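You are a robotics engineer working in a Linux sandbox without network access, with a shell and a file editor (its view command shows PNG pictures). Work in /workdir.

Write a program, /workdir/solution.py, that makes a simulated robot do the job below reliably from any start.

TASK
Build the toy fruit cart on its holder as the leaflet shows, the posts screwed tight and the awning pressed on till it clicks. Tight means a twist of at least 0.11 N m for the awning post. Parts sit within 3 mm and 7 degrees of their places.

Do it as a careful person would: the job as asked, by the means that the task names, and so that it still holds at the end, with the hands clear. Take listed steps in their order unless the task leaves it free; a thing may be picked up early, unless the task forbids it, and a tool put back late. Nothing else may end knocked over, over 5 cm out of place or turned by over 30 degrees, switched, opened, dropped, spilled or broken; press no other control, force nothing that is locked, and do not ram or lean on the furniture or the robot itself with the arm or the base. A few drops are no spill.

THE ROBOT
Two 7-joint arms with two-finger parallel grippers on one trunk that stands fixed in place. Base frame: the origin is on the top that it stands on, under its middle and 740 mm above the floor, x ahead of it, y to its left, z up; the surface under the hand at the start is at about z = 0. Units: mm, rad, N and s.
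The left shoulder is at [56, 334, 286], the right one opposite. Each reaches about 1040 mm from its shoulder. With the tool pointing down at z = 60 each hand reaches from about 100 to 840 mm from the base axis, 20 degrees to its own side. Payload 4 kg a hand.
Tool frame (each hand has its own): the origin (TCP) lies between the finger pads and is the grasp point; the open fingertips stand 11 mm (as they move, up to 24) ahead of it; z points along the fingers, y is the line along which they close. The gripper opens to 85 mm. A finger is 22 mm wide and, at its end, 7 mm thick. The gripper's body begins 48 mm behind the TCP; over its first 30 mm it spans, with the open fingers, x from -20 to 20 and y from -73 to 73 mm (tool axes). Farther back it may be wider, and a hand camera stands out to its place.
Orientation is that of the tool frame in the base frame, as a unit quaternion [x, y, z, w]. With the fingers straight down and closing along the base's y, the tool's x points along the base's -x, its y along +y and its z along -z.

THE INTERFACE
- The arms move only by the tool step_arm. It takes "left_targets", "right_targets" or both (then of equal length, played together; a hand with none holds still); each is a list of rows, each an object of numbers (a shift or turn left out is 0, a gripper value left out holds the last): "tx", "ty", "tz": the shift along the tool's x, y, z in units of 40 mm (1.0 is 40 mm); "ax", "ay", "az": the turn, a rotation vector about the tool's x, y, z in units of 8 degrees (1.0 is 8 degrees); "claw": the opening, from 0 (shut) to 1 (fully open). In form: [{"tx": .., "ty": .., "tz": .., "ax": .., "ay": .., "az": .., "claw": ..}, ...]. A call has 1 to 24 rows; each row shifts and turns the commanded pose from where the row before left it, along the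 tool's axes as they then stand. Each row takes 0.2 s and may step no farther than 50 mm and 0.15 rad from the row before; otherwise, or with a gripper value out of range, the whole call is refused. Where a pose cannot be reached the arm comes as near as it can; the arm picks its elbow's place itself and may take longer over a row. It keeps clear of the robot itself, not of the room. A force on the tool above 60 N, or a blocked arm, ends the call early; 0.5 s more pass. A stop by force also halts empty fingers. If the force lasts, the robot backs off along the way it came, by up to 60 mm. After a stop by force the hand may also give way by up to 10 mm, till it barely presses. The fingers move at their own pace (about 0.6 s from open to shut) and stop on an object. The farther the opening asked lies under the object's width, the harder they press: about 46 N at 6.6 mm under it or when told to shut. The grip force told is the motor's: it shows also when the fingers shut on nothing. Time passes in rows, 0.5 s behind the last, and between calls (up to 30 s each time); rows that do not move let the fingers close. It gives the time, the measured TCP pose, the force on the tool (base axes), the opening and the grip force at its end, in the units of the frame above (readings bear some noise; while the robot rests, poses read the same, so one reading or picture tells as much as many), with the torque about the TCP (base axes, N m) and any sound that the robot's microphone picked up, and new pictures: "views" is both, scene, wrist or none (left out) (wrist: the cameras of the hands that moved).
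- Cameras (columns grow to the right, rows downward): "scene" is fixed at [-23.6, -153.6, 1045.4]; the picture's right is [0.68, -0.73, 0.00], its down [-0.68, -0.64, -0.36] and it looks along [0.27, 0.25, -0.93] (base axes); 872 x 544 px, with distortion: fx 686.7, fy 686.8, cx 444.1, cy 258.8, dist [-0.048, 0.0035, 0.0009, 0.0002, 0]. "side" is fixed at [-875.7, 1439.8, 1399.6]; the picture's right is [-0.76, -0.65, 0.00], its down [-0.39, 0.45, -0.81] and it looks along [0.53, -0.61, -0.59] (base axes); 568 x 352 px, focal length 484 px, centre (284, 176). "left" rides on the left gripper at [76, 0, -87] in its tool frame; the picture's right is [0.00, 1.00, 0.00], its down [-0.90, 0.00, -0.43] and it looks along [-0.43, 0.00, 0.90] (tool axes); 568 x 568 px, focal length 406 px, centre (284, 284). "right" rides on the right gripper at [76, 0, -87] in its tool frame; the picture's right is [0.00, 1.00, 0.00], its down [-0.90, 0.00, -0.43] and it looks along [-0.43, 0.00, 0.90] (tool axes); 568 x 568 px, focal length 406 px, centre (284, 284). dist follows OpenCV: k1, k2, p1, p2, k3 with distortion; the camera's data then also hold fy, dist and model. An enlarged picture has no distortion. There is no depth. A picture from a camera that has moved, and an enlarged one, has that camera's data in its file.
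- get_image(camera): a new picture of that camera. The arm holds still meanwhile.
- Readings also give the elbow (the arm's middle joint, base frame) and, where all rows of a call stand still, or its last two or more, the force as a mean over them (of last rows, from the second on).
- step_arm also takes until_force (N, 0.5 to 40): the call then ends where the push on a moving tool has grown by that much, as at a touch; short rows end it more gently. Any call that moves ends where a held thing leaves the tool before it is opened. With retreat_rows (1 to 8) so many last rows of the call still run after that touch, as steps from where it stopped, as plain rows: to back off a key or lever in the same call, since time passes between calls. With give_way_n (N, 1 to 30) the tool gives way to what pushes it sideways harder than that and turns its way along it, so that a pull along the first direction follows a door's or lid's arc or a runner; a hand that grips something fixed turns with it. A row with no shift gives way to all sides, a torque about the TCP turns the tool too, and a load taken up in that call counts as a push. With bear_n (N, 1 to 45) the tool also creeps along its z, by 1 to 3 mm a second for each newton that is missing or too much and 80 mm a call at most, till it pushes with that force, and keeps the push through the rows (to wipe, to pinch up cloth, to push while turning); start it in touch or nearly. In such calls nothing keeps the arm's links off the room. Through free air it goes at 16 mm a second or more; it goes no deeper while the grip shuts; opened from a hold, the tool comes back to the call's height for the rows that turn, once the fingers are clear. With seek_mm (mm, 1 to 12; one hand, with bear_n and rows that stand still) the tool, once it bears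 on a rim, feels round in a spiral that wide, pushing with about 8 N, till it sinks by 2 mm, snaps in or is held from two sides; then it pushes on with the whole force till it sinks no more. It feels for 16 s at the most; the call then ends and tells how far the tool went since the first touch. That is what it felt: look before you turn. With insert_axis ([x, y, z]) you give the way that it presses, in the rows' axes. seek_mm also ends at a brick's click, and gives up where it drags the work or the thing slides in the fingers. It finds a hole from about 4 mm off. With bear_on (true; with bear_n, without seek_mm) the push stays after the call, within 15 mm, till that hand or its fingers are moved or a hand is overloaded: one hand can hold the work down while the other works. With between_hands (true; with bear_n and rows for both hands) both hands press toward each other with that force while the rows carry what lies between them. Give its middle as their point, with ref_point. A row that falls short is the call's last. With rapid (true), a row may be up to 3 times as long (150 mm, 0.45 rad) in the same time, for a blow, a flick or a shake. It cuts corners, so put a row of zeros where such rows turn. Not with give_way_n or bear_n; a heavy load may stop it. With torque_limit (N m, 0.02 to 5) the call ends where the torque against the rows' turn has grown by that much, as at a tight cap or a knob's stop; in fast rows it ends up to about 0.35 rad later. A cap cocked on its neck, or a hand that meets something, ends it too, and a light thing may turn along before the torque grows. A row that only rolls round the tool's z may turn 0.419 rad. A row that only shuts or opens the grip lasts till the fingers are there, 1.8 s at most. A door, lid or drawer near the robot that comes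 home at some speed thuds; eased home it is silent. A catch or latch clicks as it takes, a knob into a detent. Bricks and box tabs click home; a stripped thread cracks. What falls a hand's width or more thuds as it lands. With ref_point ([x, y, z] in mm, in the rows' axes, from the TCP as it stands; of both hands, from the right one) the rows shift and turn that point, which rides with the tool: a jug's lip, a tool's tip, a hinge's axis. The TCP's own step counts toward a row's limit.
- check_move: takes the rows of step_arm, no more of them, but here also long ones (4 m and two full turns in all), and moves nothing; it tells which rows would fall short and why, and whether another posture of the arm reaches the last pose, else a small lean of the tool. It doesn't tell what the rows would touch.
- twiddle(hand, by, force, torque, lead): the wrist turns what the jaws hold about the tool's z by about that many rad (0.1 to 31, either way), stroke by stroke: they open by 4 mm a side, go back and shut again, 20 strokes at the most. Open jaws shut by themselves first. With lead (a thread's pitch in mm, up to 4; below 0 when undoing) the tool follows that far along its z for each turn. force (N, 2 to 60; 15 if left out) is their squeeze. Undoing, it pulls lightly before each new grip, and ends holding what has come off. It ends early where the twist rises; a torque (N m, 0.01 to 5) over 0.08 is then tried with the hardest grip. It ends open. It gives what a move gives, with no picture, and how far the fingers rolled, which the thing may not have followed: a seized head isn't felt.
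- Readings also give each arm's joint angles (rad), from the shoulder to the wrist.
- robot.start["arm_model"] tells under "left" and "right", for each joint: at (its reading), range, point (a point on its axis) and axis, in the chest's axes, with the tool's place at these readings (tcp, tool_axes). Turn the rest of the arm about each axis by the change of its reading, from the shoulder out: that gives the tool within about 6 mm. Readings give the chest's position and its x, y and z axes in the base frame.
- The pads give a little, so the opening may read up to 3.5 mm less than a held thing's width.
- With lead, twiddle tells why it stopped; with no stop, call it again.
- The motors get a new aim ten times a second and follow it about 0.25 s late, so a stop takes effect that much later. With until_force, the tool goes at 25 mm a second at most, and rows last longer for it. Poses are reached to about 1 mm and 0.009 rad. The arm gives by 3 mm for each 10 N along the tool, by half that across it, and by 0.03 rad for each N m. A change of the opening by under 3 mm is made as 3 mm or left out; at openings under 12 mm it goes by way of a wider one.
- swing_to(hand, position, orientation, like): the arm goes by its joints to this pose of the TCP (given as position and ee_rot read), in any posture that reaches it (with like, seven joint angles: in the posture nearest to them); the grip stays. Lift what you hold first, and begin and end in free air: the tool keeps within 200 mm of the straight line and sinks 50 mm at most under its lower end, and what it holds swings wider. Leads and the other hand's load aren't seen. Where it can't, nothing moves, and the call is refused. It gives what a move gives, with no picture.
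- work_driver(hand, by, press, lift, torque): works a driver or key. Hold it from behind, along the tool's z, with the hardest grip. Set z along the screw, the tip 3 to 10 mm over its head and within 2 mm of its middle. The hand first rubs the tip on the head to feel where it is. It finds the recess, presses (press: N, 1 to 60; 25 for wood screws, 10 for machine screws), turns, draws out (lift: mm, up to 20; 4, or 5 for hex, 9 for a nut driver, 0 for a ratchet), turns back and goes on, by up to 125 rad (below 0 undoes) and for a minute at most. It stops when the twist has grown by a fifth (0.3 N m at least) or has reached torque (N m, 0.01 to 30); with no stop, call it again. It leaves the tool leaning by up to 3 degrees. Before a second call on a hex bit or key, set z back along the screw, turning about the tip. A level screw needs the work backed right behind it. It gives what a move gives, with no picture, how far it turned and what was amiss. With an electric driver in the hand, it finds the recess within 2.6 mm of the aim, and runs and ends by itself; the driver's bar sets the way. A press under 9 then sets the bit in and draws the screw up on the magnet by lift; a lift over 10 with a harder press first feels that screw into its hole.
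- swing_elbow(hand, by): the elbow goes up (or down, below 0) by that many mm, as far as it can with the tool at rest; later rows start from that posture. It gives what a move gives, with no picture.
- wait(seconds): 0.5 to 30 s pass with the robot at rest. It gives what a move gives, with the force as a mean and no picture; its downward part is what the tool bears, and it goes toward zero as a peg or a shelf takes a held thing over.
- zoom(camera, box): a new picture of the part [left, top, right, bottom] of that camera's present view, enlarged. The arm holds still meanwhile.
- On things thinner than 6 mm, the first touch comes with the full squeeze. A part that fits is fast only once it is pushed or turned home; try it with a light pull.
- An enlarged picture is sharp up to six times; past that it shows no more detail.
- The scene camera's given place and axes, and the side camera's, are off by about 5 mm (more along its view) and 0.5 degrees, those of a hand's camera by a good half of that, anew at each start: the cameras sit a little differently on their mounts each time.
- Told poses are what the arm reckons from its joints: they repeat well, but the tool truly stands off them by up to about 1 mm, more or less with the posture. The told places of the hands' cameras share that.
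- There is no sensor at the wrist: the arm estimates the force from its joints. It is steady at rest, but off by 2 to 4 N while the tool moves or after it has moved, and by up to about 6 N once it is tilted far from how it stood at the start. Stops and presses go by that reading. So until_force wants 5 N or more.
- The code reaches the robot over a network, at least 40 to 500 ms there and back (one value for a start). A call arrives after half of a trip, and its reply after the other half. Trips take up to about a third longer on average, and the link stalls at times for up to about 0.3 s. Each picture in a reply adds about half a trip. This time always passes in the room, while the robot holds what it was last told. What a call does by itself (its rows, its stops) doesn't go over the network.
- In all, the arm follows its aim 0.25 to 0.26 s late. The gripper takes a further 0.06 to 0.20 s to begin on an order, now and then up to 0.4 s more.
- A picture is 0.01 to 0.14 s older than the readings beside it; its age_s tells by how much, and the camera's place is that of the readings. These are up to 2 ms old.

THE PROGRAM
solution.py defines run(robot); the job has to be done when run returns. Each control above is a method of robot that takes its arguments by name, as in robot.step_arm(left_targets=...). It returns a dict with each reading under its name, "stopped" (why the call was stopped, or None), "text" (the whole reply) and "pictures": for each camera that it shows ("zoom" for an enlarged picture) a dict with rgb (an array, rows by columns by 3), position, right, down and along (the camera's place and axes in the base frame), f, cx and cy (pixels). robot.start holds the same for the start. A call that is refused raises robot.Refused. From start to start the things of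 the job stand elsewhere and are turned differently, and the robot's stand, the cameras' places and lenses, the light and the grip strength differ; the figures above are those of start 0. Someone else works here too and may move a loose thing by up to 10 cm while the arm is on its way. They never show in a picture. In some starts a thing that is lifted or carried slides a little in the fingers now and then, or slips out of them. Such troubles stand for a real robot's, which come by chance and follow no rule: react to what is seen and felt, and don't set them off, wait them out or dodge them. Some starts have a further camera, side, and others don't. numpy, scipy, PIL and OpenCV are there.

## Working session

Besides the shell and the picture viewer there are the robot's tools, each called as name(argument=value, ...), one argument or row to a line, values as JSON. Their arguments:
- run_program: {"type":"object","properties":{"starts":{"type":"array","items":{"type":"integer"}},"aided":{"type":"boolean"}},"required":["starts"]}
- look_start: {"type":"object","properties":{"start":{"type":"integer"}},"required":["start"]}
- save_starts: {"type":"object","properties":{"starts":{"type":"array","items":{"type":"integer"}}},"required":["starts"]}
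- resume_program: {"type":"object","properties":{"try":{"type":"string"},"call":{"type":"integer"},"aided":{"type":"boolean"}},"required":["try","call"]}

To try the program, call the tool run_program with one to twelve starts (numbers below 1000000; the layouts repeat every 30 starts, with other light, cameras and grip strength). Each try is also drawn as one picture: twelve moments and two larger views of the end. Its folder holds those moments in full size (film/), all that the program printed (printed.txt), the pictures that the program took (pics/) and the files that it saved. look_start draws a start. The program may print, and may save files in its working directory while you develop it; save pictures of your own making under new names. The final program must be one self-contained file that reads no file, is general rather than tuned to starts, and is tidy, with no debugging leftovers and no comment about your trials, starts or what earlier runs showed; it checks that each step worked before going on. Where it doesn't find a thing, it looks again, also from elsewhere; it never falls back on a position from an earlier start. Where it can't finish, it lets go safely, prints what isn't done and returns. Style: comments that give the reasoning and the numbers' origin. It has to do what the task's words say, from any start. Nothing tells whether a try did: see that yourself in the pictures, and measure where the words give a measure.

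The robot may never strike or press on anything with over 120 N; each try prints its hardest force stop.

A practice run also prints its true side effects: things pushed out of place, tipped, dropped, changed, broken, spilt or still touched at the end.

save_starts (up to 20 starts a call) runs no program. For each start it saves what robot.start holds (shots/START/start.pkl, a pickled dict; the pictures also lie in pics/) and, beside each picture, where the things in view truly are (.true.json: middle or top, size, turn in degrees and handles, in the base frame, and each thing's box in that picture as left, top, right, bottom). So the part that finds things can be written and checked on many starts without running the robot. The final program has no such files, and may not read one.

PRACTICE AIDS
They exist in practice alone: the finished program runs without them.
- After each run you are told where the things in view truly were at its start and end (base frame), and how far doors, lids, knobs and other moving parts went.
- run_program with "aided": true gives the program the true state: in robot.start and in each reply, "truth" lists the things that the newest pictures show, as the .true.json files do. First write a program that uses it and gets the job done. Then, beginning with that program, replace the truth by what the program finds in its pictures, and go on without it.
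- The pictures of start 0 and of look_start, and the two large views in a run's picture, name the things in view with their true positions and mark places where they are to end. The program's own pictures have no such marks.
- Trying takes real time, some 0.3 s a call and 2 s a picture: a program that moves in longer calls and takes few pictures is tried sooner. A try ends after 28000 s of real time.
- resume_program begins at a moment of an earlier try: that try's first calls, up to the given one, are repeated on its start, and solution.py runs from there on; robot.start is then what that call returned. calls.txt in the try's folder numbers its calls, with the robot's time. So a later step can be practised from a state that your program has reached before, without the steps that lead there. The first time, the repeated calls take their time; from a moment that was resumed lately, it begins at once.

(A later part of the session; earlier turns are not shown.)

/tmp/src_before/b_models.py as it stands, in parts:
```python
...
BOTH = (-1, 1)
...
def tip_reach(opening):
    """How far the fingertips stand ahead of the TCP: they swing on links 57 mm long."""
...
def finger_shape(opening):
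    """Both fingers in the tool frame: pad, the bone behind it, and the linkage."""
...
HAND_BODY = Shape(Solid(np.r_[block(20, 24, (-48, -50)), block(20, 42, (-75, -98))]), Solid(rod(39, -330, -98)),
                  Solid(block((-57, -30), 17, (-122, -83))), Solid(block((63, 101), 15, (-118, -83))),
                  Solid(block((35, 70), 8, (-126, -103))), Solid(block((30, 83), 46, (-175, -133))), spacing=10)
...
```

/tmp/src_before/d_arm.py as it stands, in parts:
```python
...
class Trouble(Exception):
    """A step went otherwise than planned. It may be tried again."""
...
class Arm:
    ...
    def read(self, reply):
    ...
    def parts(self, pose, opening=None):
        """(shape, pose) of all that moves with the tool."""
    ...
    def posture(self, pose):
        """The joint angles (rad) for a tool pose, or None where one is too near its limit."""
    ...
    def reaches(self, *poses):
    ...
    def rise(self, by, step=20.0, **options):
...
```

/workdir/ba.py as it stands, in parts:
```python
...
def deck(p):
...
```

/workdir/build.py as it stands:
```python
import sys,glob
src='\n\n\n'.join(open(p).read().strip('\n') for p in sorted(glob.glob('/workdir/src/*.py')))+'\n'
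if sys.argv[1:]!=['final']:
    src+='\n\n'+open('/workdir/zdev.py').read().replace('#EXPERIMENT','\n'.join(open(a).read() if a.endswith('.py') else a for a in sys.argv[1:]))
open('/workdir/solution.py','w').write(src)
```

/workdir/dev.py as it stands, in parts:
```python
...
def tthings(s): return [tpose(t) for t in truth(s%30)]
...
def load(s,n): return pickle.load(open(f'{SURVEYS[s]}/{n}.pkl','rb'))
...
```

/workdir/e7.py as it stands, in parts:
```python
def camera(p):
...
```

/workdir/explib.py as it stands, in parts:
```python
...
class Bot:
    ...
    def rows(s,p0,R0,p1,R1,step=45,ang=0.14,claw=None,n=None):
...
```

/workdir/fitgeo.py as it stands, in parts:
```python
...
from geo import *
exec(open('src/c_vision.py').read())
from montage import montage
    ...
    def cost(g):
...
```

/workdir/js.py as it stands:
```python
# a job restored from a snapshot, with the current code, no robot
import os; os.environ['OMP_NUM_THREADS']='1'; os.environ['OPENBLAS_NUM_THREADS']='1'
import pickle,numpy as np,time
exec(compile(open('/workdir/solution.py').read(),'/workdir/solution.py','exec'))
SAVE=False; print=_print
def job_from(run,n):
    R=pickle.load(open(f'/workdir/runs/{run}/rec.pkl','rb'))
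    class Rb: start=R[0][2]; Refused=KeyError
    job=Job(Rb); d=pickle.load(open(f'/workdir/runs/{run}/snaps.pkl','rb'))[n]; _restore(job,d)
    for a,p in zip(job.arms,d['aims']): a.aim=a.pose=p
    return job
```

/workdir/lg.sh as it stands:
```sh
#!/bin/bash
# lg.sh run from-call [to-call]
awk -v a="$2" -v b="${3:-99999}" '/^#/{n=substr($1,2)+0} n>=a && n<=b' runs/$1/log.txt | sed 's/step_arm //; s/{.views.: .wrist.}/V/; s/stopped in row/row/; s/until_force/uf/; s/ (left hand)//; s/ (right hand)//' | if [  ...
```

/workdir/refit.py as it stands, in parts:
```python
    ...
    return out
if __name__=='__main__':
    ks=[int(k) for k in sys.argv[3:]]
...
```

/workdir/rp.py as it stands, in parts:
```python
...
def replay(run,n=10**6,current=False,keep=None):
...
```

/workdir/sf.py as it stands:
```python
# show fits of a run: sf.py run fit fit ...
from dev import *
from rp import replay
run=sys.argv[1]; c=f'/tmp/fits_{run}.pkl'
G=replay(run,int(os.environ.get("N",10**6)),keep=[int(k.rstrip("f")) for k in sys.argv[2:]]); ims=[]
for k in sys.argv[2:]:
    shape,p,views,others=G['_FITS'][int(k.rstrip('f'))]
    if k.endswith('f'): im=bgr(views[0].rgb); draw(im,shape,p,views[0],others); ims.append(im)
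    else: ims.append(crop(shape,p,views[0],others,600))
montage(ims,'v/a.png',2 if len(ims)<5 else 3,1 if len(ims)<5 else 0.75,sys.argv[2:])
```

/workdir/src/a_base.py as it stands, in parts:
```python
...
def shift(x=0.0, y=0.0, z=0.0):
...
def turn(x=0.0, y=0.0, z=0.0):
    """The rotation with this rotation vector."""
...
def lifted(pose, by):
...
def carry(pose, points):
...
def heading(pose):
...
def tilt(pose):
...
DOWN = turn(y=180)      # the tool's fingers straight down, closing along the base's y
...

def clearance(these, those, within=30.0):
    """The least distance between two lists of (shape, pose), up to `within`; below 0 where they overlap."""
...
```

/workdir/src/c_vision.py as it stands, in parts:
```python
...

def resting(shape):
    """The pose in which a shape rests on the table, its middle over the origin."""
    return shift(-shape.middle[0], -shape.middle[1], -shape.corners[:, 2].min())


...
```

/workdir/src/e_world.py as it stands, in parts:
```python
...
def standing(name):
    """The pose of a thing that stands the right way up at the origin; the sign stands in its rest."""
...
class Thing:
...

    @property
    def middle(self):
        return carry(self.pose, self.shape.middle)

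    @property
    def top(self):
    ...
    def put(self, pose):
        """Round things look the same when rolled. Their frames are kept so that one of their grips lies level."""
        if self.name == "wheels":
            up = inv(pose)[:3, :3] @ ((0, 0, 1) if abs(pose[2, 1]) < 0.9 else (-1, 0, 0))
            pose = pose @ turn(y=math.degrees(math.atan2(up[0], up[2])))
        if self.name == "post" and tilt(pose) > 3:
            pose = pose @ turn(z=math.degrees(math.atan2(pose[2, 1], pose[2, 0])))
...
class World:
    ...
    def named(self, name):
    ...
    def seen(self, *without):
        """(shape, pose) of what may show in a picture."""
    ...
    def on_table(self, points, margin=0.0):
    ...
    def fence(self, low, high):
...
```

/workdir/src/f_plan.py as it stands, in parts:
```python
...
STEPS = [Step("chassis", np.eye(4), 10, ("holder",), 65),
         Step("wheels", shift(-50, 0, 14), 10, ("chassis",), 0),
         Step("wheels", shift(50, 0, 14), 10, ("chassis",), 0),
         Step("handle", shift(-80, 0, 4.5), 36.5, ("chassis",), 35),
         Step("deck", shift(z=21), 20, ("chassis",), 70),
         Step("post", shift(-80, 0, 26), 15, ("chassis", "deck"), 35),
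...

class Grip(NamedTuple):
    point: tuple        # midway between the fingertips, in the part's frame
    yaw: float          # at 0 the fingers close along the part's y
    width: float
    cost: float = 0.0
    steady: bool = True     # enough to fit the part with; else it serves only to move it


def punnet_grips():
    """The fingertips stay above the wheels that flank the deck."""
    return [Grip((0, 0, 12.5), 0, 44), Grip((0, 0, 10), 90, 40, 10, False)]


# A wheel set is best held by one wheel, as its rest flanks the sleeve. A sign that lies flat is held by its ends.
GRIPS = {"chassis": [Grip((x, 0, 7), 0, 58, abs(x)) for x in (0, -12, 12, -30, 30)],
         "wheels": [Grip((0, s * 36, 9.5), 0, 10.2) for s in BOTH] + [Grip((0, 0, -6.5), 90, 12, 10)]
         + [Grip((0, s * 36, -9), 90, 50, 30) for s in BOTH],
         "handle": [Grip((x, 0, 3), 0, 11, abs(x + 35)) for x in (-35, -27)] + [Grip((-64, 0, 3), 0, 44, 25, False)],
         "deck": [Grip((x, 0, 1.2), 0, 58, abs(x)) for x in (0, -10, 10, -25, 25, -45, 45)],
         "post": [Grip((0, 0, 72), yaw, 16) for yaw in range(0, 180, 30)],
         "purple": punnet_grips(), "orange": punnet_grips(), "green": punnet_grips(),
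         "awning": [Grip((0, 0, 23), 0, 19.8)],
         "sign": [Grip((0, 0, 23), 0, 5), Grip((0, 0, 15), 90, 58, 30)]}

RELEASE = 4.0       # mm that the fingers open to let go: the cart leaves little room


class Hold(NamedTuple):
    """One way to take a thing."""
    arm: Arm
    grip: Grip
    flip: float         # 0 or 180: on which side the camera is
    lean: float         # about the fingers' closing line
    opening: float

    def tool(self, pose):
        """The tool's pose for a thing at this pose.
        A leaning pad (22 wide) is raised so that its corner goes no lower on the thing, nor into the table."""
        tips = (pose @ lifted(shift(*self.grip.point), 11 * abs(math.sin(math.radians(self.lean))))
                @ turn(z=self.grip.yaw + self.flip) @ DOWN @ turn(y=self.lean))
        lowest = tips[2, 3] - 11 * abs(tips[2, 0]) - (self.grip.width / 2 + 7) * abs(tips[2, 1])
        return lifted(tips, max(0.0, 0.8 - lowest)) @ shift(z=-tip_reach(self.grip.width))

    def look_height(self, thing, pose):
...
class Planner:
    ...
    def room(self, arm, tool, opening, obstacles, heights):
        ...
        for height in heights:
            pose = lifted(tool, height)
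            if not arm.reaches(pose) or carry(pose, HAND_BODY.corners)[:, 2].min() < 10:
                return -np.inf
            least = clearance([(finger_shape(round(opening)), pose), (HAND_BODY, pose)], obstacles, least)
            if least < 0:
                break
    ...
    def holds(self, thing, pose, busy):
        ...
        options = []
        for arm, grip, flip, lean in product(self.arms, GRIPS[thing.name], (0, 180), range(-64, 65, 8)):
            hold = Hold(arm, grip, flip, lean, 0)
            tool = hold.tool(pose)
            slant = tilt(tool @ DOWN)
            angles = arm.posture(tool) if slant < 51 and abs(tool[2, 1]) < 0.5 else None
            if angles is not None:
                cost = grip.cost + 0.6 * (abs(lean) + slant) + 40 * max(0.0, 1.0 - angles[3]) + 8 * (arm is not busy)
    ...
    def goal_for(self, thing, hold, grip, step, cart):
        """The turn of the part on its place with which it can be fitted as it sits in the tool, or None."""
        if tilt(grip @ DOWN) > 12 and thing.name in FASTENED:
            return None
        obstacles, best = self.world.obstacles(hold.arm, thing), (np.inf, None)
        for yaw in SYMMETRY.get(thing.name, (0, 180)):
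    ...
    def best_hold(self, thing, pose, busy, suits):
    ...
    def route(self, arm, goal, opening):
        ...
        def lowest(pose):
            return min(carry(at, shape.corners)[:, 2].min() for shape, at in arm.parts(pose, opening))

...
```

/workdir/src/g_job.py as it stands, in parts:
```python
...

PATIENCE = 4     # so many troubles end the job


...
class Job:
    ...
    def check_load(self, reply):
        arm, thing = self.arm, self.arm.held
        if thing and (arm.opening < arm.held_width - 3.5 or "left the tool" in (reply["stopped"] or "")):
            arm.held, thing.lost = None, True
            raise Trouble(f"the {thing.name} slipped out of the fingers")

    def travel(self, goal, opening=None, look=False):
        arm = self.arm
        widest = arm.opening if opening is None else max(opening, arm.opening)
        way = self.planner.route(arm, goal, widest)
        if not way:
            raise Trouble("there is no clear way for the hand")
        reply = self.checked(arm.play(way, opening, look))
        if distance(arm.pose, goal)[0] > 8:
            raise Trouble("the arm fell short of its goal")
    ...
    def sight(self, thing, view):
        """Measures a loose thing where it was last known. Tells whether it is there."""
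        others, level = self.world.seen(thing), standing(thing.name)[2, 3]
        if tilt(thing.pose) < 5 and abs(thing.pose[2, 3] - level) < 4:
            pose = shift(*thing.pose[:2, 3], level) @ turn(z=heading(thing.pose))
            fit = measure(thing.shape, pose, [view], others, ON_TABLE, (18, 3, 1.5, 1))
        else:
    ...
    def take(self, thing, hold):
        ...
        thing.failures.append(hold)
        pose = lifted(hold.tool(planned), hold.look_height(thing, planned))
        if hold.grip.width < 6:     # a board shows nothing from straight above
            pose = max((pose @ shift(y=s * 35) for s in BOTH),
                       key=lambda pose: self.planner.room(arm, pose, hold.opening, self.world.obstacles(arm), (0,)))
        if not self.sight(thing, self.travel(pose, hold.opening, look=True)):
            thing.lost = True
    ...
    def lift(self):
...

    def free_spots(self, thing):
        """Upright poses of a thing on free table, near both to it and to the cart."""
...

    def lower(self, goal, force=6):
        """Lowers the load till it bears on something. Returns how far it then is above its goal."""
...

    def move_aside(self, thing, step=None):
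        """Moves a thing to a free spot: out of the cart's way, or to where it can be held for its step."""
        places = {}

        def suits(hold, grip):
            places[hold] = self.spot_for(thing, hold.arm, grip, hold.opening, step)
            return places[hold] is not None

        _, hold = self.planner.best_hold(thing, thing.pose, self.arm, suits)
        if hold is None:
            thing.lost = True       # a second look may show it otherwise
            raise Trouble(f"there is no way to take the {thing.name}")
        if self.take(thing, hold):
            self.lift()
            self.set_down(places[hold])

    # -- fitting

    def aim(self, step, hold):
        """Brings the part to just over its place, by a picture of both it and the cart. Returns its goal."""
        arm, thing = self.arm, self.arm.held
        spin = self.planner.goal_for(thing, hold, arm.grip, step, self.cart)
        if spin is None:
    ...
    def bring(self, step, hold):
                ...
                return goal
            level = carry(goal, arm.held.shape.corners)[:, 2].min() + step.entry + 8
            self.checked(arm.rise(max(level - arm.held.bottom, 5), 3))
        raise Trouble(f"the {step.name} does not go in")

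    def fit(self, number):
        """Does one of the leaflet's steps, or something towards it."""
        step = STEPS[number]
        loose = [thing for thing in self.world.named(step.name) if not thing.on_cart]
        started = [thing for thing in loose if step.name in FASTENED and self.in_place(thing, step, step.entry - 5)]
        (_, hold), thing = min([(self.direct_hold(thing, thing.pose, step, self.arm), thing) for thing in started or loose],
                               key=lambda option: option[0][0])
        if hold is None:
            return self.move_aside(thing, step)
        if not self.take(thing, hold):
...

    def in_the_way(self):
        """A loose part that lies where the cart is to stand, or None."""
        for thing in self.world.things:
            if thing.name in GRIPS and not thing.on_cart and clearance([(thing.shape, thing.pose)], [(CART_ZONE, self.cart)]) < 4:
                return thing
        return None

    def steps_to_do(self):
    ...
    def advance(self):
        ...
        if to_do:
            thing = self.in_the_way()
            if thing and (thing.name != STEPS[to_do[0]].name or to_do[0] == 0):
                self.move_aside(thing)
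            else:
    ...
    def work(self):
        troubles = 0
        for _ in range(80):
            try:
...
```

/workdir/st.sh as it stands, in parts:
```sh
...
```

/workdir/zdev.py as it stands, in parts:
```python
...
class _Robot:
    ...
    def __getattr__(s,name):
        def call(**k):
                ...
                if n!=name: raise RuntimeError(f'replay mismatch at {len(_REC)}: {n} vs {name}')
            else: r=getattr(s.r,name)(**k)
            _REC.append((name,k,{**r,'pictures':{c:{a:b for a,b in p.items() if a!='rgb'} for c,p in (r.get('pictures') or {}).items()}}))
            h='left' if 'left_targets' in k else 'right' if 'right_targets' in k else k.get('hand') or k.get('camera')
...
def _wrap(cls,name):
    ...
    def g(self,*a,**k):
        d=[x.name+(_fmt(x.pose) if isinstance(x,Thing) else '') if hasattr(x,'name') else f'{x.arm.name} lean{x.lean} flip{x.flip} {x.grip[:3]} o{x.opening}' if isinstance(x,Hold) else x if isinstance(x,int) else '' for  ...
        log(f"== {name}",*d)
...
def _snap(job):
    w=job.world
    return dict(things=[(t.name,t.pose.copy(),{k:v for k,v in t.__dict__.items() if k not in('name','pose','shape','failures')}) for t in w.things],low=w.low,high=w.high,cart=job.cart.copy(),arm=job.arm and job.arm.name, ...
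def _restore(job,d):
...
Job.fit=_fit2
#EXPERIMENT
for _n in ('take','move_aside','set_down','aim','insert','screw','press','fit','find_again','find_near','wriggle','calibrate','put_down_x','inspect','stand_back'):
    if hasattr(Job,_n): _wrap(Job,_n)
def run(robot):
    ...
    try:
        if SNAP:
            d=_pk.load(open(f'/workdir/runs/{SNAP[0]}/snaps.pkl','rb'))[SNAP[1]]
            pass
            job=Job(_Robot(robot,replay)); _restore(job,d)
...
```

```bash
cd /workdir && cp -r src /tmp/src_027 && python3 - <<'E'
import re
p='src/f_plan.py'; s=open(p).read()
a=s.index('class Grip(NamedTuple)'); b=s.index('RELEASE = 4.0')
s=s[:a]+'''class Grip(NamedTuple):
    centre: tuple       # between the faces that the pads press on, in the part's frame
    depth: float        # how far the fingertips reach beyond that
    yaw: float          # at 0 the fingers close along the part's y
    width: float
    cost: float = 0.0
    steady: bool = True     # enough to fit the part with; else it serves only to move it


# The fingertips stay above the wheels that flank the deck.
PUNNET_GRIPS = [Grip((0, 0, 12.5), 0, 0, 44), Grip((0, 0, 12.5), 2.5, 90, 40, 10, False)]

# A wheel set is best held by one wheel, as its rest flanks the sleeve. The sign is held by its
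# ends, so that it faces the camera.
GRIPS = {"chassis": [Grip((x, 0, 12), 5, 0, 58, abs(x)) for x in (0, -12, 12, -30, 30)],
         "wheels": [Grip((0, s * 36, 0), -9.5, 0, 10.2) for s in BOTH] + [Grip((0, 0, 0), 6.5, 90, 12, 10)]
         + [Grip((0, s * 36, 0), 9, 90, 50, 30) for s in BOTH],
         "handle": [Grip((x, 0, 5.6), 2.6, 0, 11, abs(x + 35)) for x in (-35, -27)]
         + [Grip((-64, 0, 5.6), 2.6, 0, 44, 25, False), Grip((0, 0, 7.4), 4.4, 0, 21.8, 35, False)],
         "deck": [Grip((x, 0, 2.1), 0.9, 0, 58, abs(x)) for x in (0, -10, 10, -25, 25, -45, 45)]
         + [Grip((x, 0, 2.1), 0.9, 0, 58, 75, False) for x in (-75, 75)],
         "post": [Grip((0, 0, 84), 12, yaw, 16) for yaw in range(0, 180, 30)]
         + [Grip((0, 0, z), depth, 0, 16, 15, False) for z in (60, 35) for depth in (12, 4)],
         "purple": PUNNET_GRIPS, "orange": PUNNET_GRIPS, "green": PUNNET_GRIPS,
         "awning": [Grip((x, 0, 27.6), 4.6, 0, 19.8, abs(x)) for x in (0, -18, 18)],
         "sign": [Grip((0, 0, 25), 7, 90, 57.6), Grip((0, 0, 30), 7, 0, 5, 20, False)]}

# Besides upright, the ways in which a part that fell over can be laid on the table.
ON_A_SIDE = [turn(x=90), turn(x=-90), turn(y=90), turn(y=-90)]
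LYING = {"post": [turn(y=-90)], "sign": ON_A_SIDE[:2], "wheels": ON_A_SIDE[:2],
         "purple": ON_A_SIDE, "orange": ON_A_SIDE, "green": ON_A_SIDE}

SLANT = 51          # degrees that the hand may lean: a part on its side is righted from +45 to -45
'''+s[b:]
s=s.replace('''    flip: float         # 0 or 180: on which side the camera is
    lean: float         # about the fingers' closing line
    opening: float
''','''    flip: float         # 0 or 180: on which side the camera is
    lean: float         # about the fingers' closing line
    pitch: float        # the same, by as much as the part has fallen over
    opening: float
''')
s=s.replace('''        tips = (pose @ lifted(shift(*self.grip.point), 11 * abs(math.sin(math.radians(self.lean))))
                @ turn(z=self.grip.yaw + self.flip) @ DOWN @ turn(y=self.lean))
        lowest = tips[2, 3] - 11 * abs(tips[2, 0]) - (self.grip.width / 2 + 7) * abs(tips[2, 1])
        return lifted(tips, max(0.0, 0.8 - lowest)) @ shift(z=-tip_reach(self.grip.width))
''','''        grip = self.grip
        tips = (pose @ shift(*grip.centre) @ turn(z=grip.yaw) @ turn(y=self.pitch)
                @ shift(z=11 * abs(math.sin(math.radians(self.lean))) - grip.depth)
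                @ turn(z=self.flip) @ DOWN @ turn(y=self.lean))
        lowest = tips[2, 3] - 11 * abs(tips[2, 0]) - (grip.width / 2 + 7) * abs(tips[2, 1])
        return lifted(tips, max(0.0, 0.8 - lowest)) @ shift(z=-tip_reach(grip.width))
''')
s=s.replace('''            pose = lifted(tool, height)
            if not arm.reaches(pose) or carry(pose, HAND_BODY.corners)[:, 2].min() < 10:
                return -np.inf
            least = clearance([(finger_shape(round(opening)), pose), (HAND_BODY, pose)], obstacles, least)
''','''            pose, fingers = lifted(tool, height), finger_shape(round(opening))
            if not arm.reaches(pose) or bottom(HAND_BODY, pose) < 10 or bottom(fingers, pose) < -0.5:
                return -np.inf
            least = clearance([(fingers, pose), (HAND_BODY, pose)], obstacles, least)
''')
s=s.replace('''        for arm, grip, flip, lean in product(self.arms, GRIPS[thing.name], (0, 180), range(-64, 65, 8)):
            hold = Hold(arm, grip, flip, lean, 0)
            tool = hold.tool(pose)
            slant = tilt(tool @ DOWN)
            angles = arm.posture(tool) if slant < 51 and abs(tool[2, 1]) < 0.5 else None
''','''        for arm, grip, flip, lean in product(self.arms, GRIPS[thing.name], (0, 180), range(-48, 49, 8)):
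            up = (pose @ turn(z=grip.yaw))[2]
            pitch = math.degrees(math.atan2(up[0], up[2]))
            hold = Hold(arm, grip, flip, lean, pitch if abs(pitch) > 30 else 0, 0)
            tool = hold.tool(pose)
            slant = tilt(tool @ DOWN)
            angles = arm.posture(tool) if slant < SLANT and abs(tool[2, 1]) < 0.5 else None
''')
s=s.replace('''        if tilt(grip @ DOWN) > 12 and thing.name in FASTENED:
            return None
''','''        if tilt(grip @ DOWN) > (12 if thing.name in FASTENED else SLANT):
            return None
''')
s=s.replace("return min(carry(at, shape.corners)[:, 2].min() for shape, at in arm.parts(pose, opening))","return min(bottom(*part) for part in arm.parts(pose, opening))")
open(p,'w').write(s)

p='src/a_base.py'; s=open(p).read()
s=s.replace('''def clearance(these''','''def bottom(shape, pose):
    return carry(pose, shape.corners)[:, 2].min()


def clearance(these''')
open(p,'w').write(s)

p='src/c_vision.py'; s=open(p).read()
s=s.replace('''def resting(shape):
    """The pose in which a shape rests on the table, its middle over the origin."""
    return shift(-shape.middle[0], -shape.middle[1], -shape.corners[:, 2].min())
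''','''def resting(shape, attitude=turn()):
    """The pose in which a shape rests on the table, turned like this, its middle over the origin."""
    return shift(*-carry(attitude, shape.middle)[:2], -bottom(shape, attitude)) @ attitude
''')
open(p,'w').write(s)

p='src/e_world.py'; s=open(p).read()
s=s.replace('''    @property
    def bottom(self):
        return carry(self.pose, self.shape.corners)[:, 2].min()

''','')
open(p,'w').write(s)

p='src/g_job.py'; s=open(p).read()
s=s.replace('''        others, level = self.world.seen(thing), standing(thing.name)[2, 3]
        if tilt(thing.pose) < 5 and abs(thing.pose[2, 3] - level) < 4:
            pose = shift(*thing.pose[:2, 3], level) @ turn(z=heading(thing.pose))
''','''        others, level = self.world.seen(thing), standing(thing.name)[2, 3]
        if tilt(thing.pose) < 5 and abs(thing.pose[2, 3] - level) < 2.5:
            pose = shift(*thing.pose[:2, 3], level) @ turn(z=heading(thing.pose))
''')
s=s.replace('''        pose = lifted(hold.tool(planned), hold.look_height(thing, planned))
        if hold.grip.width < 6:     # a board shows nothing from straight above
            pose = max((pose @ shift(y=s * 35) for s in BOTH),
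                       key=lambda pose: self.planner.room(arm, pose, hold.opening, self.world.obstacles(arm), (0,)))
''','''        pose = lifted(hold.tool(planned), hold.look_height(thing, planned))
''')
a=s.index('    def free_spots'); b=s.index('    def lower(')
s=s[:a]+'''    def free_spots(self, thing, attitude):
        """Poses of a thing on free table, near both to it and to the cart."""
        obstacles = self.world.seen(thing) + self.world.walls + [(CART_ZONE, self.cart)]
        spots = np.array(list(product(np.arange(120, 520, 30), np.arange(-420, 421, 30), [0])))
        for spot in sorted(spots, key=lambda spot: norm(spot - thing.middle) + 0.5 * norm(spot - self.cart[:3, 3])):
            for yaw in range(0, 360, 45):
                place = shift(*spot) @ turn(z=heading(self.cart) + yaw) @ resting(thing.shape, attitude)
                if self.world.on_table(spot, 100) and clearance([(thing.shape, place)], obstacles) > 25:
                    yield place

    def spot_for(self, thing, arm, grip, opening, attitude, step=None):
        """A free spot on which the thing can be set down as it sits in the tool, and then be got on with."""
        def promising(place):
            if tilt(place) < 1:
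                return step is None or self.direct_hold(thing, place, step, arm)[0] < 30
            return self.planner.best_hold(thing, place, arm, lambda _, grip: tilt(grip @ DOWN) < SLANT)[0] < 80

        if tilt(attitude @ inv(grip) @ DOWN) > SLANT:
            return None
        obstacles = self.world.obstacles(arm, thing)
        for _, place in zip(range(300), self.free_spots(thing, attitude)):
            if self.planner.room(arm, place @ inv(grip), opening, obstacles, (0, 30, 70)) > 8 and promising(place):
                return place
        return None

    def direct_hold(self, thing, pose, step, busy):
        """The best hold that serves both to take the thing and to fit it, with its cost."""
        return self.planner.best_hold(thing, pose, busy, lambda hold, grip: hold.grip.steady and not hold.pitch
                                      and self.planner.goal_for(thing, hold, grip, step, self.cart) is not None)

'''+s[b:]
a=s.index('    def move_aside'); b=s.index('    # -- fitting')
s=s[:a]+'''    def move_aside(self, thing, step=None):
        """Moves a thing to a free spot: out of the cart's way, or to where it can be held for its step.

        What has fallen over is set upright. Where the hand has no room for that, it is first laid elsewhere."""
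        places = {}

        def suits(hold, grip):
            spots = (self.spot_for(thing, hold.arm, grip, hold.opening, attitude, step) for attitude in attitudes)
            places[hold] = next((place for place in spots if place is not None), None)
            return places[hold] is not None

        for attitudes in ([turn()], LYING.get(thing.name, [])):
            _, hold = self.planner.best_hold(thing, thing.pose, self.arm, suits)
            if hold:
                if self.take(thing, hold):
                    self.lift()
                    self.set_down(places[hold])
                return
        thing.lost = True       # a second look may show it otherwise
        raise Trouble(f"there is no way to take the {thing.name}")

'''+s[b:]
s=s.replace('''            level = carry(goal, arm.held.shape.corners)[:, 2].min() + step.entry + 8
            self.checked(arm.rise(max(level - arm.held.bottom, 5), 3))
''','''            short = bottom(arm.held.shape, lifted(goal, step.entry + 8)) - bottom(arm.held.shape, arm.held.pose)
            self.checked(arm.rise(max(short, 5), 3))
''')
s=s.replace('''        arm = self.arm
        if arm.held:
            place = self.spot_for(arm.held, arm, arm.grip, arm.opening + 10)
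            if place is None:
                raise Trouble(f"there is no room to put the {arm.held.name} down")
            self.set_down(place)
''','''        arm, thing = self.arm, self.arm.held
        if thing:
            for attitude in [turn()] + LYING.get(thing.name, []):
                place = self.spot_for(thing, arm, arm.grip, arm.opening + 10, attitude)
                if place is not None:
                    return self.set_down(place)
            raise Trouble(f"there is no room to put the {thing.name} down")
''')
s=s.replace('''    def fit(self, number):
        """Does one of the leaflet's steps, or something towards it."""
        step = STEPS[number]
        loose = [thing for thing in self.world.named(step.name) if not thing.on_cart]
        started = [thing for thing in loose if step.name in FASTENED and self.in_place(thing, step, step.entry - 5)]
        (_, hold), thing = min([(self.direct_hold(thing, thing.pose, step, self.arm), thing) for thing in started or loose],
                               key=lambda option: option[0][0])
''','''    def fit(self, number):
        """Does one of the leaflet's steps, or something towards it."""
        step = STEPS[number]
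        loose = [thing for thing in self.world.named(step.name) if not thing.on_cart]
        started = [thing for thing in loose if step.name in FASTENED and self.in_place(thing, step, step.entry - 5)]
        (_, hold), thing = min([(self.direct_hold(thing, thing.pose, step, self.arm), thing)
                                for thing in started or [thing for thing in loose if self.in_the_way(thing)] or loose],
                               key=lambda option: option[0][0])
''')
s=s.replace('''    def in_the_way(self):
        """A loose part that lies where the cart is to stand, or None."""
        for thing in self.world.things:
            if thing.name in GRIPS and not thing.on_cart and clearance([(thing.shape, thing.pose)], [(CART_ZONE, self.cart)]) < 4:
                return thing
        return None
''','''    def in_the_way(self, thing):
        """Is it a loose part that lies where the cart is to stand?"""
        return (thing.name in GRIPS and not thing.on_cart
                and clearance([(thing.shape, thing.pose)], [(CART_ZONE, self.cart)]) < 4)
''')
s=s.replace('''            thing = self.in_the_way()
            if thing and (thing.name != STEPS[to_do[0]].name or to_do[0] == 0):
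''','''            thing = next(filter(self.in_the_way, self.world.things), None)
            if thing and (thing.name != STEPS[to_do[0]].name or to_do[0] == 0):
''')
open(p,'w').write(s)
E
sed -i "s/lean{x.lean} flip{x.flip} {x.grip\[:3\]}/lean{x.lean} pitch{x.pitch:.0f} flip{x.flip} {x.grip[:4]}/" zdev.py
python3 build.py
cat > d2.py <<'E'
exec(open('js.py').read())
def plan(job,th,step):
    class Stop(Exception): pass
    def take(t,h): print('  take',h.arm.name,h.grip[:4],h.flip,h.lean,round(h.pitch),h.opening,_fmt(h.tool(t.pose))); job._h=h; return True
    def sd(place): print('  down',_fmt(place),round(tilt(place))); th.put(place)
    job.take=take; job.lift=lambda:None; job.set_down=sd
    for i in range(4):
        t=time.time(); c,h=job.direct_hold(th,th.pose,step,job.arm)
        if h: print('  direct',round(c),h.arm.name,h.grip[:4],h.lean); return
        try: job.move_aside(th,step)
        except Trouble as e: print('  ',e); return
        finally: print('   ',round(time.time()-t,1),'s')
if __name__=='__main__':
  for run,n in (('027_start0',174),('027_start8',197)):
    job=job_from(run,n)
    th=[t for t in job.world.named('post') if not t.on_cart][0]; print(_fmt(th.pose)); plan(job,th,STEPS[6])
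  for name,n,att in (('sign',302,turn(x=90)),('green',231,turn(x=90)),('green',231,turn(y=90)),('green',231,turn(x=180)),('wheels',70,turn(x=90)),('sign',302,turn())):
    job=job_from('027_start3',n); th=[t for t in job.world.named(name) if not t.on_cart][0]
    th.put(shift(330,-270)@turn(z=25)@resting(th.shape,att)); print(name,_fmt(th.pose)); plan(job,th,STEPS[job.steps_to_do()[0]])
E
python3 d2.py
```

```text
[470.7 111.8 10.8 y-149.9 t88.3]
  take right ((0, 0, 35), 12, 0, 16) 0 0 92 30 [440.5 94.3 24.8 y-149.9 t0.0]
  down [450.1 35.6 10.8 y-89.9 t90.0] 90
    8.7 s
  take left ((0, 0, 84), 12, 0, 16) 180 40 90 30 [449.9 135.0 26.2 y-89.9 t40.0]
  down [450.0 90.0 0.0 y-89.9 t0.0] 0
    8.5 s
  direct 0 right ((0, 0, 84), 12, 0, 16) 0
[402.0 -77.0 12.3 y135.8 t87.7]
  take right ((0, 0, 35), 12, 0, 16) 0 24 92 30 [383.9 -59.4 27.2 y135.8 t24.0]
  down [390.2 -5.6 10.8 y89.8 t90.0] 90
    22.1 s
  take left ((0, 0, 84), 12, 0, 16) 180 40 90 30 [389.8 -105.0 26.2 y89.8 t40.0]
  down [390.0 -60.0 0.0 y179.8 t0.0] 0
    7.7 s
  direct 0 right ((0, 0, 84), 12, 0, 16) 0
sign [321.3 -251.4 2.5 y25.0 t90.0]
  take right ((0, 0, 25), 7, 90, 57.6) 0 -40 90 71.6 [337.2 -285.4 22.8 y-65.0 t40.0]
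  down [360.0 -270.0 0.0 y-134.5 t0.0] 0
    0.7 s
  direct 0 right ((0, 0, 25), 7, 90, 57.6) 0
green [323.7 -256.4 22.4 y25.0 t90.0]
  take right ((0, 0, 12.5), 2.5, 90, 40) 0 -40 90 54 [335.0 -280.8 44.1 y-65.0 t40.0]
  down [360.0 -270.0 0.0 y-134.7 t0.0] 0
    1.4 s
  direct 7 left ((0, 0, 12.5), 0, 0, 44) 0
green [316.4 -276.3 20.4 y25.0 t90.0]
  take right ((0, 0, 12.5), 0, 0, 44) 180 -40 -90 58 [340.5 -265.1 44.2 y25.0 t40.0]
  down [360.0 -270.0 0.0 y135.3 t0.0] 0
    0.9 s
  direct 7 left ((0, 0, 12.5), 0, 0, 44) 0
green [330.0 -270.0 30.0 y25.0 t0.0]
  take right ((0, 0, 12.5), 0, 0, 44) 0 -40 180 58 [342.7 -264.1 41.3 y25.0 t40.0]
  down [400.7 -280.5 20.4 y-44.7 t90.0] 90
    4.1 s
  take right ((0, 0, 12.5), 0, 0, 44) 0 -48 90 58 [380.2 -260.3 43.2 y135.3 t48.0]
  down [390.0 -270.0 0.0 y-89.7 t0.0] 0
    1.0 s
  direct 8 right ((0, 0, 12.5), 0, 0, 44) 0
wheels [330.0 -270.0 41.3 y-90.0 t90.0]
  take left ((0, 36, 0), 9, 90, 50) 0 0 90 64 [330.0 -270.0 89.2 y-180.0 t0.0]
  down [360.0 -270.0 41.3 y135.0 t90.0] 90
    5.6 s
  take left ((0, 36, 0), 9, 90, 50) 0 -24 90 64 [351.5 -270.0 91.9 y180.0 t24.0]
  down [360.0 -270.0 41.3 y135.0 t90.0] 90
    3.3 s
  take left ((0, 36, 0), 9, 90, 50) 0 -24 90 64 [351.5 -270.0 91.9 y180.0 t24.0]
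  down [360.0 -270.0 41.3 y135.0 t90.0] 90
    3.3 s
  take left ((0, 36, 0), 9, 90, 50) 0 -24 90 64 [351.5 -270.0 91.9 y180.0 t24.0]
  down [360.0 -270.0 41.3 y135.0 t90.0] 90
    3.2 s
sign [330.0 -270.0 0.0 y25.0 t0.0]
  direct 0 right ((0, 0, 25), 7, 90, 57.6) 0
```

```bash
cd /workdir && python3 - <<'E'
p='src/e_world.py'; s=open(p).read()
s=s.replace('''        if self.name == "wheels":
            up = inv(pose)[:3, :3] @ ((0, 0, 1) if abs(pose[2, 1]) < 0.9 else (-1, 0, 0))
            pose = pose @ turn(y=math.degrees(math.atan2(up[0], up[2])))
''','''        if self.name == "wheels" and abs(pose[2, 1]) < 0.9:
            pose = pose @ turn(y=math.degrees(math.atan2(pose[2, 0], pose[2, 2])))
''')
open(p,'w').write(s)
p='src/g_job.py'; s=open(p).read()
s=s.replace("for _ in range(80):","for _ in range(ROUNDS):").replace("PATIENCE = 4     # so many troubles end the job","PATIENCE = 4     # so many troubles end the job\nROUNDS = 150")
open(p,'w').write(s)
p='zdev.py'; s=open(p).read()
s=s.replace('''            else: r=getattr(s.r,name)(**k)
''','''            elif _ARMED and name=='step_arm' and len(rows:=k.get('left_targets') or k.get('right_targets'))>=6:
                _ARMED.clear(); j=int(_RNG.integers(1,len(rows)-2)); rows=[dict(x) for x in rows[:j+2]]; w=_JOB[0].arm.held_width
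                rows[j]['claw']=min(1.0,(w+14)/85); rows+=[{'claw':0.0}]
                r=dict(s.r.step_arm(**{_JOB[0].arm.name+'_targets':rows},views='none')); r['stopped']='INJECTED: the held thing left the tool'
            else: r=getattr(s.r,name)(**k)
''')
s=s.replace('''#EXPERIMENT
''','''DROP=(); SEED=0; _ARMED=[]; _DONE=set(); _JOB=[]; _RNG=None
_aim=Job.aim
def _aim2(self,step,hold):
    global _RNG
    n=[i for i,x in enumerate(STEPS) if x is step][0]
    if _RNG is None: _RNG=np.random.default_rng(SEED+int(abs(self.cart[0,3])*1000)%1000)
    if n in DROP and n not in _DONE: _DONE.add(n); _ARMED.append(1); _JOB[:]=[self]
    return _aim(self,step,hold)
Job.aim=_aim2
#EXPERIMENT
''')
open(p,'w').write(s)
E
python3 build.py && python3 d2.py | tail -9
cat > p1.py <<'E'
# planning over all true layouts: which parts have no direct hold
exec(open('js.py').read())
import dev
job0=job_from('027_start3',302)
import json
for s in range(30):
    job=job_from('027_start3',302); w=job.world
    st=pickle.load(open(f'shots/{s}/start.pkl','rb'))
    class Rb: start=st; Refused=KeyError
    job=Job(Rb); w=job.world; w.fence(job0.world.low,job0.world.high)
    for n,P in dev.tthings(s):
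        if n in('sign','sign rest','leaflet','carton'): w.things.append(Thing(n,P@(turn() if n!='leaflet' else turn())))
    job.cart=job0.cart; th=w.named('sign')[0]
    c,h=job.direct_hold(th,th.pose,STEPS[11],None); print(s,round(c) if h else None,h and (h.arm.name,h.lean,h.opening),end='; ')
E
python3 p1.py
```

```text
    0.9 s
  direct 8 right ((0, 0, 12.5), 0, 0, 44) 0
wheels [330.0 -270.0 41.3 y25.0 t90.0]
  take right ((0, 36, 0), 9, 90, 50) 180 40 90 64 [335.7 -282.2 91.4 y115.0 t40.0]
  down [300.0 -270.0 24.9 y45.0 t0.0] 0
    1.1 s
  direct 0 left ((0, 36, 0), -9.5, 0, 10.2) 0
sign [330.0 -270.0 0.0 y25.0 t0.0]
  direct 0 right ((0, 0, 25), 7, 90, 57.6) 0
0 8 ('left', 0, 71.6); 1 8 ('left', 0, 71.6); 2 8 ('left', 0, 71.6); 3 8 ('left', 0, 71.6); 4 8 ('left', 0, 71.6); 5 8 ('left', 0, 71.6); 6 8 ('left', 0, 71.6); 7 8 ('left', 0, 71.6); 8 8 ('left', 0, 71.6); 9 8 ('left', 0, 71.6); 10 8 ('left', 0, 71.6); 11 8 ('left', 0, 71.6); 12 8 ('left', 0, 71.6); 13 8 ('left', 0, 71.6); 14 8 ('left', 0, 71.6); 15 8 ('left', 0, 71.6); 16 8 ('left', 0, 71.6); 17 8 ('left', 0, 71.6); 18 8 ('left', 0, 71.6); 19 8 ('left', 0, 71.6); 20 8 ('left', 0, 71.6); 21 8 ('left', 0, 71.6); 22 8 ('left', 0, 71.6); 23 8 ('left', 0, 71.6); 24 8 ('left', 0, 71.6); 25 8 ('left', 0, 71.6); 26 8 ('left', 0, 71.6); 27 8 ('left', 0, 71.6); 28 8 ('left', 0, 71.6); 29 8 ('left', 0, 71.6); 
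```

```bash
cd /workdir && python3 - <<'E'
p='zdev.py'; s=open(p).read()
s=s.replace('''    try:
        if SNAP:
''','''    global SNAP
    st=replay[0][2] if replay else robot.start
    if st['clock']>0 and not SNAP:
        import glob
        best=(1e9,None)
        for p in sorted(glob.glob('/workdir/runs/*/snaps.pkl'))[::-1]:
            if p<'/workdir/runs/026': break
            for n,d in _pk.load(open(p,'rb')).items():
                e=sum(norm(a[:3,3]-st[h+'_position']) for a,h in zip(d['aims'],('left','right')))+(abs(d['clock']-st['clock'])/30 if 'clock' in d else 0.3)
                if e<best[0]: best=(e,(p.split('/')[-2],n))
        SNAP=best[1]; log('SNAP',best)
    try:
        if SNAP:
''')
s=s.replace("return dict(things=","return dict(clock=max(r[2].get('clock',0) for r in _REC[-3:]),things=")
open(p,'w').write(s)
E
python3 build.py PATIENCE=5
```

```text
(no output)
```

resume_program(
  try="027_start3",
  call=302,
)

```text
start 3: the program ran to its end; ended at 1410 s after 276 calls; force stops 0; side effects: cart sign is still touched; picture: runs/028_start3/film.png
truly, at the start (base frame, mm): cart chassis middle [307.0, 241.0, 21.0], turned -88.0 degrees; wheel set middle [459.0, 248.0, 26.0], turned -93.0 degrees; wheel set middle [420.0, 373.0, 25.0], turned 105.0 degrees; pull handle middle [243.0, 54.0, 8.0], turned 83.0 degrees; cart deck middle [459.0, -172.0, 5.0], turned -87.0 degrees; purple fruit punnet middle [316.0, -492.0, 15.0], turned 80.0 degrees; orange fruit punnet middle [183.0, -236.0, 15.0], turned -147.0 degrees; green fruit punnet middle [263.0, -373.0, 15.0], turned 12.0 degrees; fruit sign middle [382.0, 153.0, 25.0], turned -83.0 degrees; awning post middle [360.0, -329.0, 55.0], turned -70.0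 degrees; awning post middle [433.0, -448.0, 55.0], turned -103.0 degrees; striped awning middle [597.0, -377.0, 18.0], turned -13.0 degrees; leaflet middle [618.0, 38.0, 133.0], turned -91.0 degrees; sign rest middle [382.0, 153.0, 7.0], turned -83.0 degrees; wheel rest middle [458.0, 213.0, 15.0], turned -93.0 degrees; taped carton middle [650.0, 420.0, 55.0], turned -88.0 degrees
truly, at the end (base frame, mm): cart chassis middle [345.0, -70.0, 37.0], turned -90.0 degrees; wheel set middle [346.0, -120.0, 30.0], turned -89.0 degrees; wheel set middle [346.0, -20.0, 30.0], turned -89.0 degrees; pull handle middle [344.0, 43.0, 28.0], turned -90.0 degrees; cart deck middle [346.0, -70.0, 42.0], turned -90.0 degrees; purple fruit punnet middle [345.0, -26.0, 57.0], turned 90.0 degrees; orange fruit punnet middle [346.0, -71.0, 57.0], turned 90.0 degrees; green fruit punnet middle [346.0, -115.0, 57.0], turned -89.0 degrees; fruit sign middle [346.0, -69.0, 189.0], turned -89.0 degrees; awning post middle [346.0, -150.0, 97.0], turned -160.0 degrees; awning post middle [345.0, 10.0, 97.0], turned -6.0 degrees; striped awning middle [345.0, -70.0, 145.0], turned 90.0 degrees; sign rest middle [382.0, 153.0, 7.0], turned -83.0 degrees; leaflet middle [618.0, 38.0, 133.0], turned -91.0 degrees; wheel rest middle [458.0, 213.0, 15.0], turned -93.0 degrees
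EXC Trouble('too much went wrong')
```

resume_program(
  try="027_start8",
  call=197,
)

```text
start 8: the program ran to its end; ended at 1317 s after 241 calls; force stops 0; side effects: none; picture: runs/029_start8/film.png
truly, at the start (base frame, mm): cart chassis middle [264.0, 219.0, 21.0], turned 89.0 degrees; wheel set middle [243.0, 468.0, 25.0], turned -9.0 degrees; wheel set middle [74.0, 185.0, 25.0], turned 2.0 degrees; pull handle middle [123.0, -57.0, 8.0], turned 52.0 degrees; cart deck middle [404.0, -2.0, 5.0], turned -95.0 degrees; purple fruit punnet middle [363.0, -197.0, 15.0], turned 69.0 degrees; orange fruit punnet middle [114.0, 39.0, 15.0], turned 74.0 degrees; green fruit punnet middle [72.0, -153.0, 15.0], turned -68.0 degrees; fruit sign middle [368.0, 159.0, 25.0], turned -67.0 degrees; awning post middle [432.0, -248.0, 55.0], turned -106.0 degrees; awning post middle [309.0, -431.0, 55.0], turned -93.0 degrees; striped awning middle [532.0, -271.0, 18.0], turned -103.0 degrees; leaflet middle [566.0, 113.0, 133.0], turned -88.0 degrees; wheel rest middle [375.0, 280.0, 15.0], turned -90.0 degrees; sign rest middle [368.0, 159.0, 7.0], turned -67.0 degrees; taped carton middle [600.0, 470.0, 55.0], turned -88.0 degrees
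truly, at the end (base frame, mm): cart chassis middle [295.0, -20.0, 37.0], turned -90.0 degrees; wheel set middle [294.0, -70.0, 30.0], turned 90.0 degrees; wheel set middle [295.0, 30.0, 30.0], turned -90.0 degrees; pull handle middle [297.0, 93.0, 28.0], turned -92.0 degrees; cart deck middle [296.0, -20.0, 42.0], turned -90.0 degrees; purple fruit punnet middle [295.0, 24.0, 57.0], turned -90.0 degrees; orange fruit punnet middle [295.0, -20.0, 57.0], turned 90.0 degrees; green fruit punnet middle [295.0, -65.0, 57.0], turned -90.0 degrees; fruit sign middle [296.0, -19.0, 170.0], turned -90.0 degrees; awning post middle [295.0, 60.0, 97.0], turned -126.0 degrees; awning post middle [295.0, -100.0, 97.0], turned 104.0 degrees; striped awning middle [295.0, -20.0, 145.0], turned 90.0 degrees
```

```bash
cd /workdir && ./st.sh 028 20; ./st.sh 029 20; ./lg.sh 028_start3 0 30 | grep -v 'swung.*share 0\.[0-3]' | head -70
```

```text
--- runs/028_start3 calls 276 
   pecks sign 5
   pecks sign 10
   #65 !! TROUBLE the sign does not go in
   pecks sign 10
   #109 !! TROUBLE the sign does not go in
   pecks sign 5
   pecks sign 3
   pecks sign 3
   #170 !! TROUBLE the sign does not go in
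   pecks sign 3
   pecks sign 3
   pecks sign 7
   #227 !! TROUBLE the sign does not go in
   pecks sign 3
   pecks sign 3
   #276 !! TROUBLE the sign does not go in
--- runs/029_start8 calls 241 post post post 
   #69 heard: thud 
   #69 !! TROUBLE the purple slipped out of the fingers
   #69 == find_again purple[371.4 -72.4 115.1 y-173.9 t0.2]
   pecks purple 3
   #147 heard: snap 30
   pecks sign 5
   pecks sign 7
   pecks sign 3
   #213 !! TROUBLE the sign does not go in
   pecks sign 5
SNAP (np.float64(0.8100738507767384), ('027_start3', 302))
== fit 11
== take sign[385.9 153.6 4.0 y96.9 t0.0] right lean0 pitch0 flip0 ((0, 0, 25), 7, 90, 57.6) o71.6
#1 right n19 V t=954 [385.8 153.2 90.0 y-172.9 t0.0] w71.6 F[ 0.5 -2.2  2.1]  
   sight sign [382.8 152.2 3.6 y97.2 t0.5] d[-3.25 -1.39 -0.43 -0.08 -0.53  0.3 ] share 0.94 score 0.42 fit0
#2 right n1  t=955 [382.4 152.6 76.7 y-172.9 t0.8] w71.6 F[2.6 0.5 1. ]  
#3 right n9 {'uf': 10} t=958 [382.7 152.7 40.9 y-172.9 t0.8] w71.6 F[-0.4  0.1  1.1]  
#4 right n1  t=959 [382.6 152.7 41.0 y-172.9 t0.8] w58.1 F[0.1 0.2 1.4]  
#5 right n5  t=961 [382.8 152.5 59.4 y-172.9 t0.8] w58.1 F[ 0.4 -1.5  0.6]  
== aim sign right lean0 pitch0 flip0 ((0, 0, 25), 7, 90, 57.6) o71.6
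#6 right n17 V t=965 [375.1 -69.3 220.3 y-179.4 t0.4] w58.1 F[ 0.4 -1.3  1.3]  
   swung sign [375.1 -68.8 184.3 y90.7 t1.4] d[ 1.08 -0.21 -1.42  0.31 -1.37 -0.04] share 0.91 score 0.43 fit1
   see_cart guide [346.8 -70.0 17.0 y-89.3 t0.3] d[ 0.48  0.44  0.96  0.01 -0.29  0.21] share 0.99 score 0.70 fit2
#7 right n3  t=967 [345.6 -70.0 219.5 y-179.5 t1.7] w58.1 F[ 0.4 -1.8  0.7]  
#8 right n4 V t=968 [344.8 -70.5 205.9 y-179.5 t1.8] w58.1 F[ 1.7 -1.   1.7]  
   swung sign [345.2 -70.3 168.1 y90.6 t1.7] d[-1.6   0.17  1.77  0.01  1.52 -0.09] share 0.80 score 0.31 fit3
#9 right n1  t=969 [347.5 -70.0 203.6 y-179.5 t0.7] w58.1 F[-0.3 -0.2  0.7]  
== insert sign  
#10 right n10 {'uf': 6} t=971 [347.5 -69.7 199.9 y-179.5 t0.8] w58.1 F[1.1 0.7 2.1] row 5: TOUCH 
#11 right n8 {'uf': 6} t=972 [347.3 -69.9 199.9 y-179.5 t0.8] w58.1 F[ 0.  -0.3  1.9] row 3: TOUCH 
#12 right n2  t=973 [347.1 -70.0 203.6 y-179.5 t0.5] w58.1 F[ 1.3 -1.8  0.4]  
#13 right n10 {'uf': 6} t=974 [347.2 -69.7 200.2 y-179.5 t0.5] w58.1 F[ 0.1 -0.7  2.1] row 5: TOUCH 
#14 right n8 {'uf': 6} t=976 [347.2 -69.6 199.8 y-179.4 t0.2] w58.1 F[-0.4 -0.3  1. ] row 3: TOUCH 
#15 right n3  t=977 [345.9 -71.0 204.2 y-179.5 t0.8] w58.1 F[ 0.7 -0.6 -1.3]  
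#16 right n10 {'uf': 6} t=980 [345.9 -70.4 185.8 y-179.5 t0.8] w58.1 F[-1.3  0.   2.1] row 10: TOUCH 
#17 get_image right n0 {'camera': 'right'}
   swung sign [346.2 -70.4 145.3 y90.6 t6.1] d[-2.99 -0.01  2.84 -0.07  5.53  0.07] share 0.95 score 0.42 fit4
#18 right n9  t=982 [345.4 -70.5 212.3 y-179.5 t0.8] w58.1 F[ 1.  -1.1  1.3]  
== aim sign right lean0 pitch0 flip0 ((0, 0, 25), 7, 90, 57.6) o71.6
#19 right n5 V t=984 [320.1 -70.8 223.0 y-179.1 t5.2] w58.1 F[ 0.8 -0.6  1.5]  
   swung sign [312.5 -70.1 181.1 y90.8 t2.7] d[-1.59 -0.39  1.98  0.21 -2.91  0.18] share 0.41 score 0.30 fit5
   swung sign [313.3 -70.4 182.5 y90.9 t3.7] d[-2.95 -0.19  0.71  0.16  8.04  0.14] share 0.43 score 0.29 fit6
   swung sign [299.8 -71.1 178.9 y91.2 t15.3] d[-10.99   0.13   6.51  -0.07   9.47  -0.23] share 0.56 score 0.23 fit7
   swung sign [288.7 -71.1 190.2 y91.0 t39.9] d[-10.65   0.04   1.54   0.06  -0.1   -0.06] share 0.60 score 0.26 fit8
   swung sign [293.1 -70.9 202.9 y90.9 t53.6] d[-3.34 -0.02 -6.8   0.11  1.2  -0.04] share 0.49 score 0.27 fit9
   swung sign [297.5 -70.9 206.8 y91.0 t68.3] d[ 3.97 -0.09 -4.96 -0.01  1.45 -0.18] share 0.40 score 0.17 fit10
   swung sign [330.6 -70.3 184.4 y91.0 t30.8] d[-0.98 -0.07  0.75  0.11  5.55  0.1 ] share 0.42 score 0.25 fit12
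   swung sign [330.6 -70.1 184.3 y90.9 t32.2] d[ 1.67 -0.2   1.24  0.17 -8.06  0.15] share 0.46 score 0.27 fit13
   swung sign [336.9 -69.9 192.6 y91.0 t63.7] d[-3.16 -0.25  3.16  0.3  -6.55  0.06] share 0.42 score 0.23 fit15
   see_cart guide [346.4 -69.9 17.2 y-89.3 t0.0] d[-0.42  0.04  1.25 -0.    0.03  0.03] share 0.97 score 0.63 fit16
#20 right n3  t=986 [352.6 -70.4 225.7 y-179.3 t2.9] w58.1 F[ 0.6 -1.7  2.4]  
#21 right n4 V t=987 [352.4 -70.9 212.3 y-179.3 t2.8] w58.1 F[ 0.8 -1.7  0.2]  
   swung sign [347.8 -70.4 171.7 y90.6 t0.6] d[ 1.41  0.05 -1.59 -0.   -0.36  0.03] share 0.67 score 0.33 fit17
#22 right n2  t=988 [350.3 -70.2 206.2 y-179.3 t2.2] w58.1 F[ 0.4 -0.6  3. ]  
== insert sign  
#23 right n1  t=989 [350.3 -71.7 206.4 y-179.3 t2.1] w58.1 F[0.8 0.5 2.4]  
#24 right n10 {'uf': 6} t=991 [350.6 -71.6 199.7 y-179.3 t2.2] w58.1 F[ 2.  -0.7  1.2] row 7: TOUCH 
#25 right n7 {'uf': 6} t=992 [350.9 -71.5 199.7 y-178.7 t2.1] w58.1 F[ 1.4 -1.7  0.6] row 4: TOUCH 
#26 right n4  t=994 [350.2 -69.3 207.1 y-179.4 t2.1] w58.1 F[-0.5 -0.7  0.3]  
#27 right n10 {'uf': 6} t=996 [350.3 -69.3 199.8 y-179.4 t2.2] w58.1 F[-1.3 -2.4  3.4] row 6: TOUCH 
#28 right n7 {'uf': 6} t=997 [350.6 -69.2 199.8 y-179.4 t2.1] w58.1 F[ 0.4 -1.   2.3] row 3: TOUCH 
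#29 right n4  t=998 [351.5 -70.2 207.1 y-179.0 t2.2] w58.1 F[-0.1 -0.4  0.4]  
#30 right n10 {'uf': 6} t=1000 [351.5 -70.8 199.7 y-179.0 t2.2] w58.1 F[ 0.4 -1.2  1.1] row 7: TOUCH 
```

```bash
cd /workdir && cat > /tmp/fixsnap.py <<'E'
E
N=21 python3 sf.py 028_start3 0 1 3 4 5 17 2>&1 | tail -3
```

```text
(no output)
```

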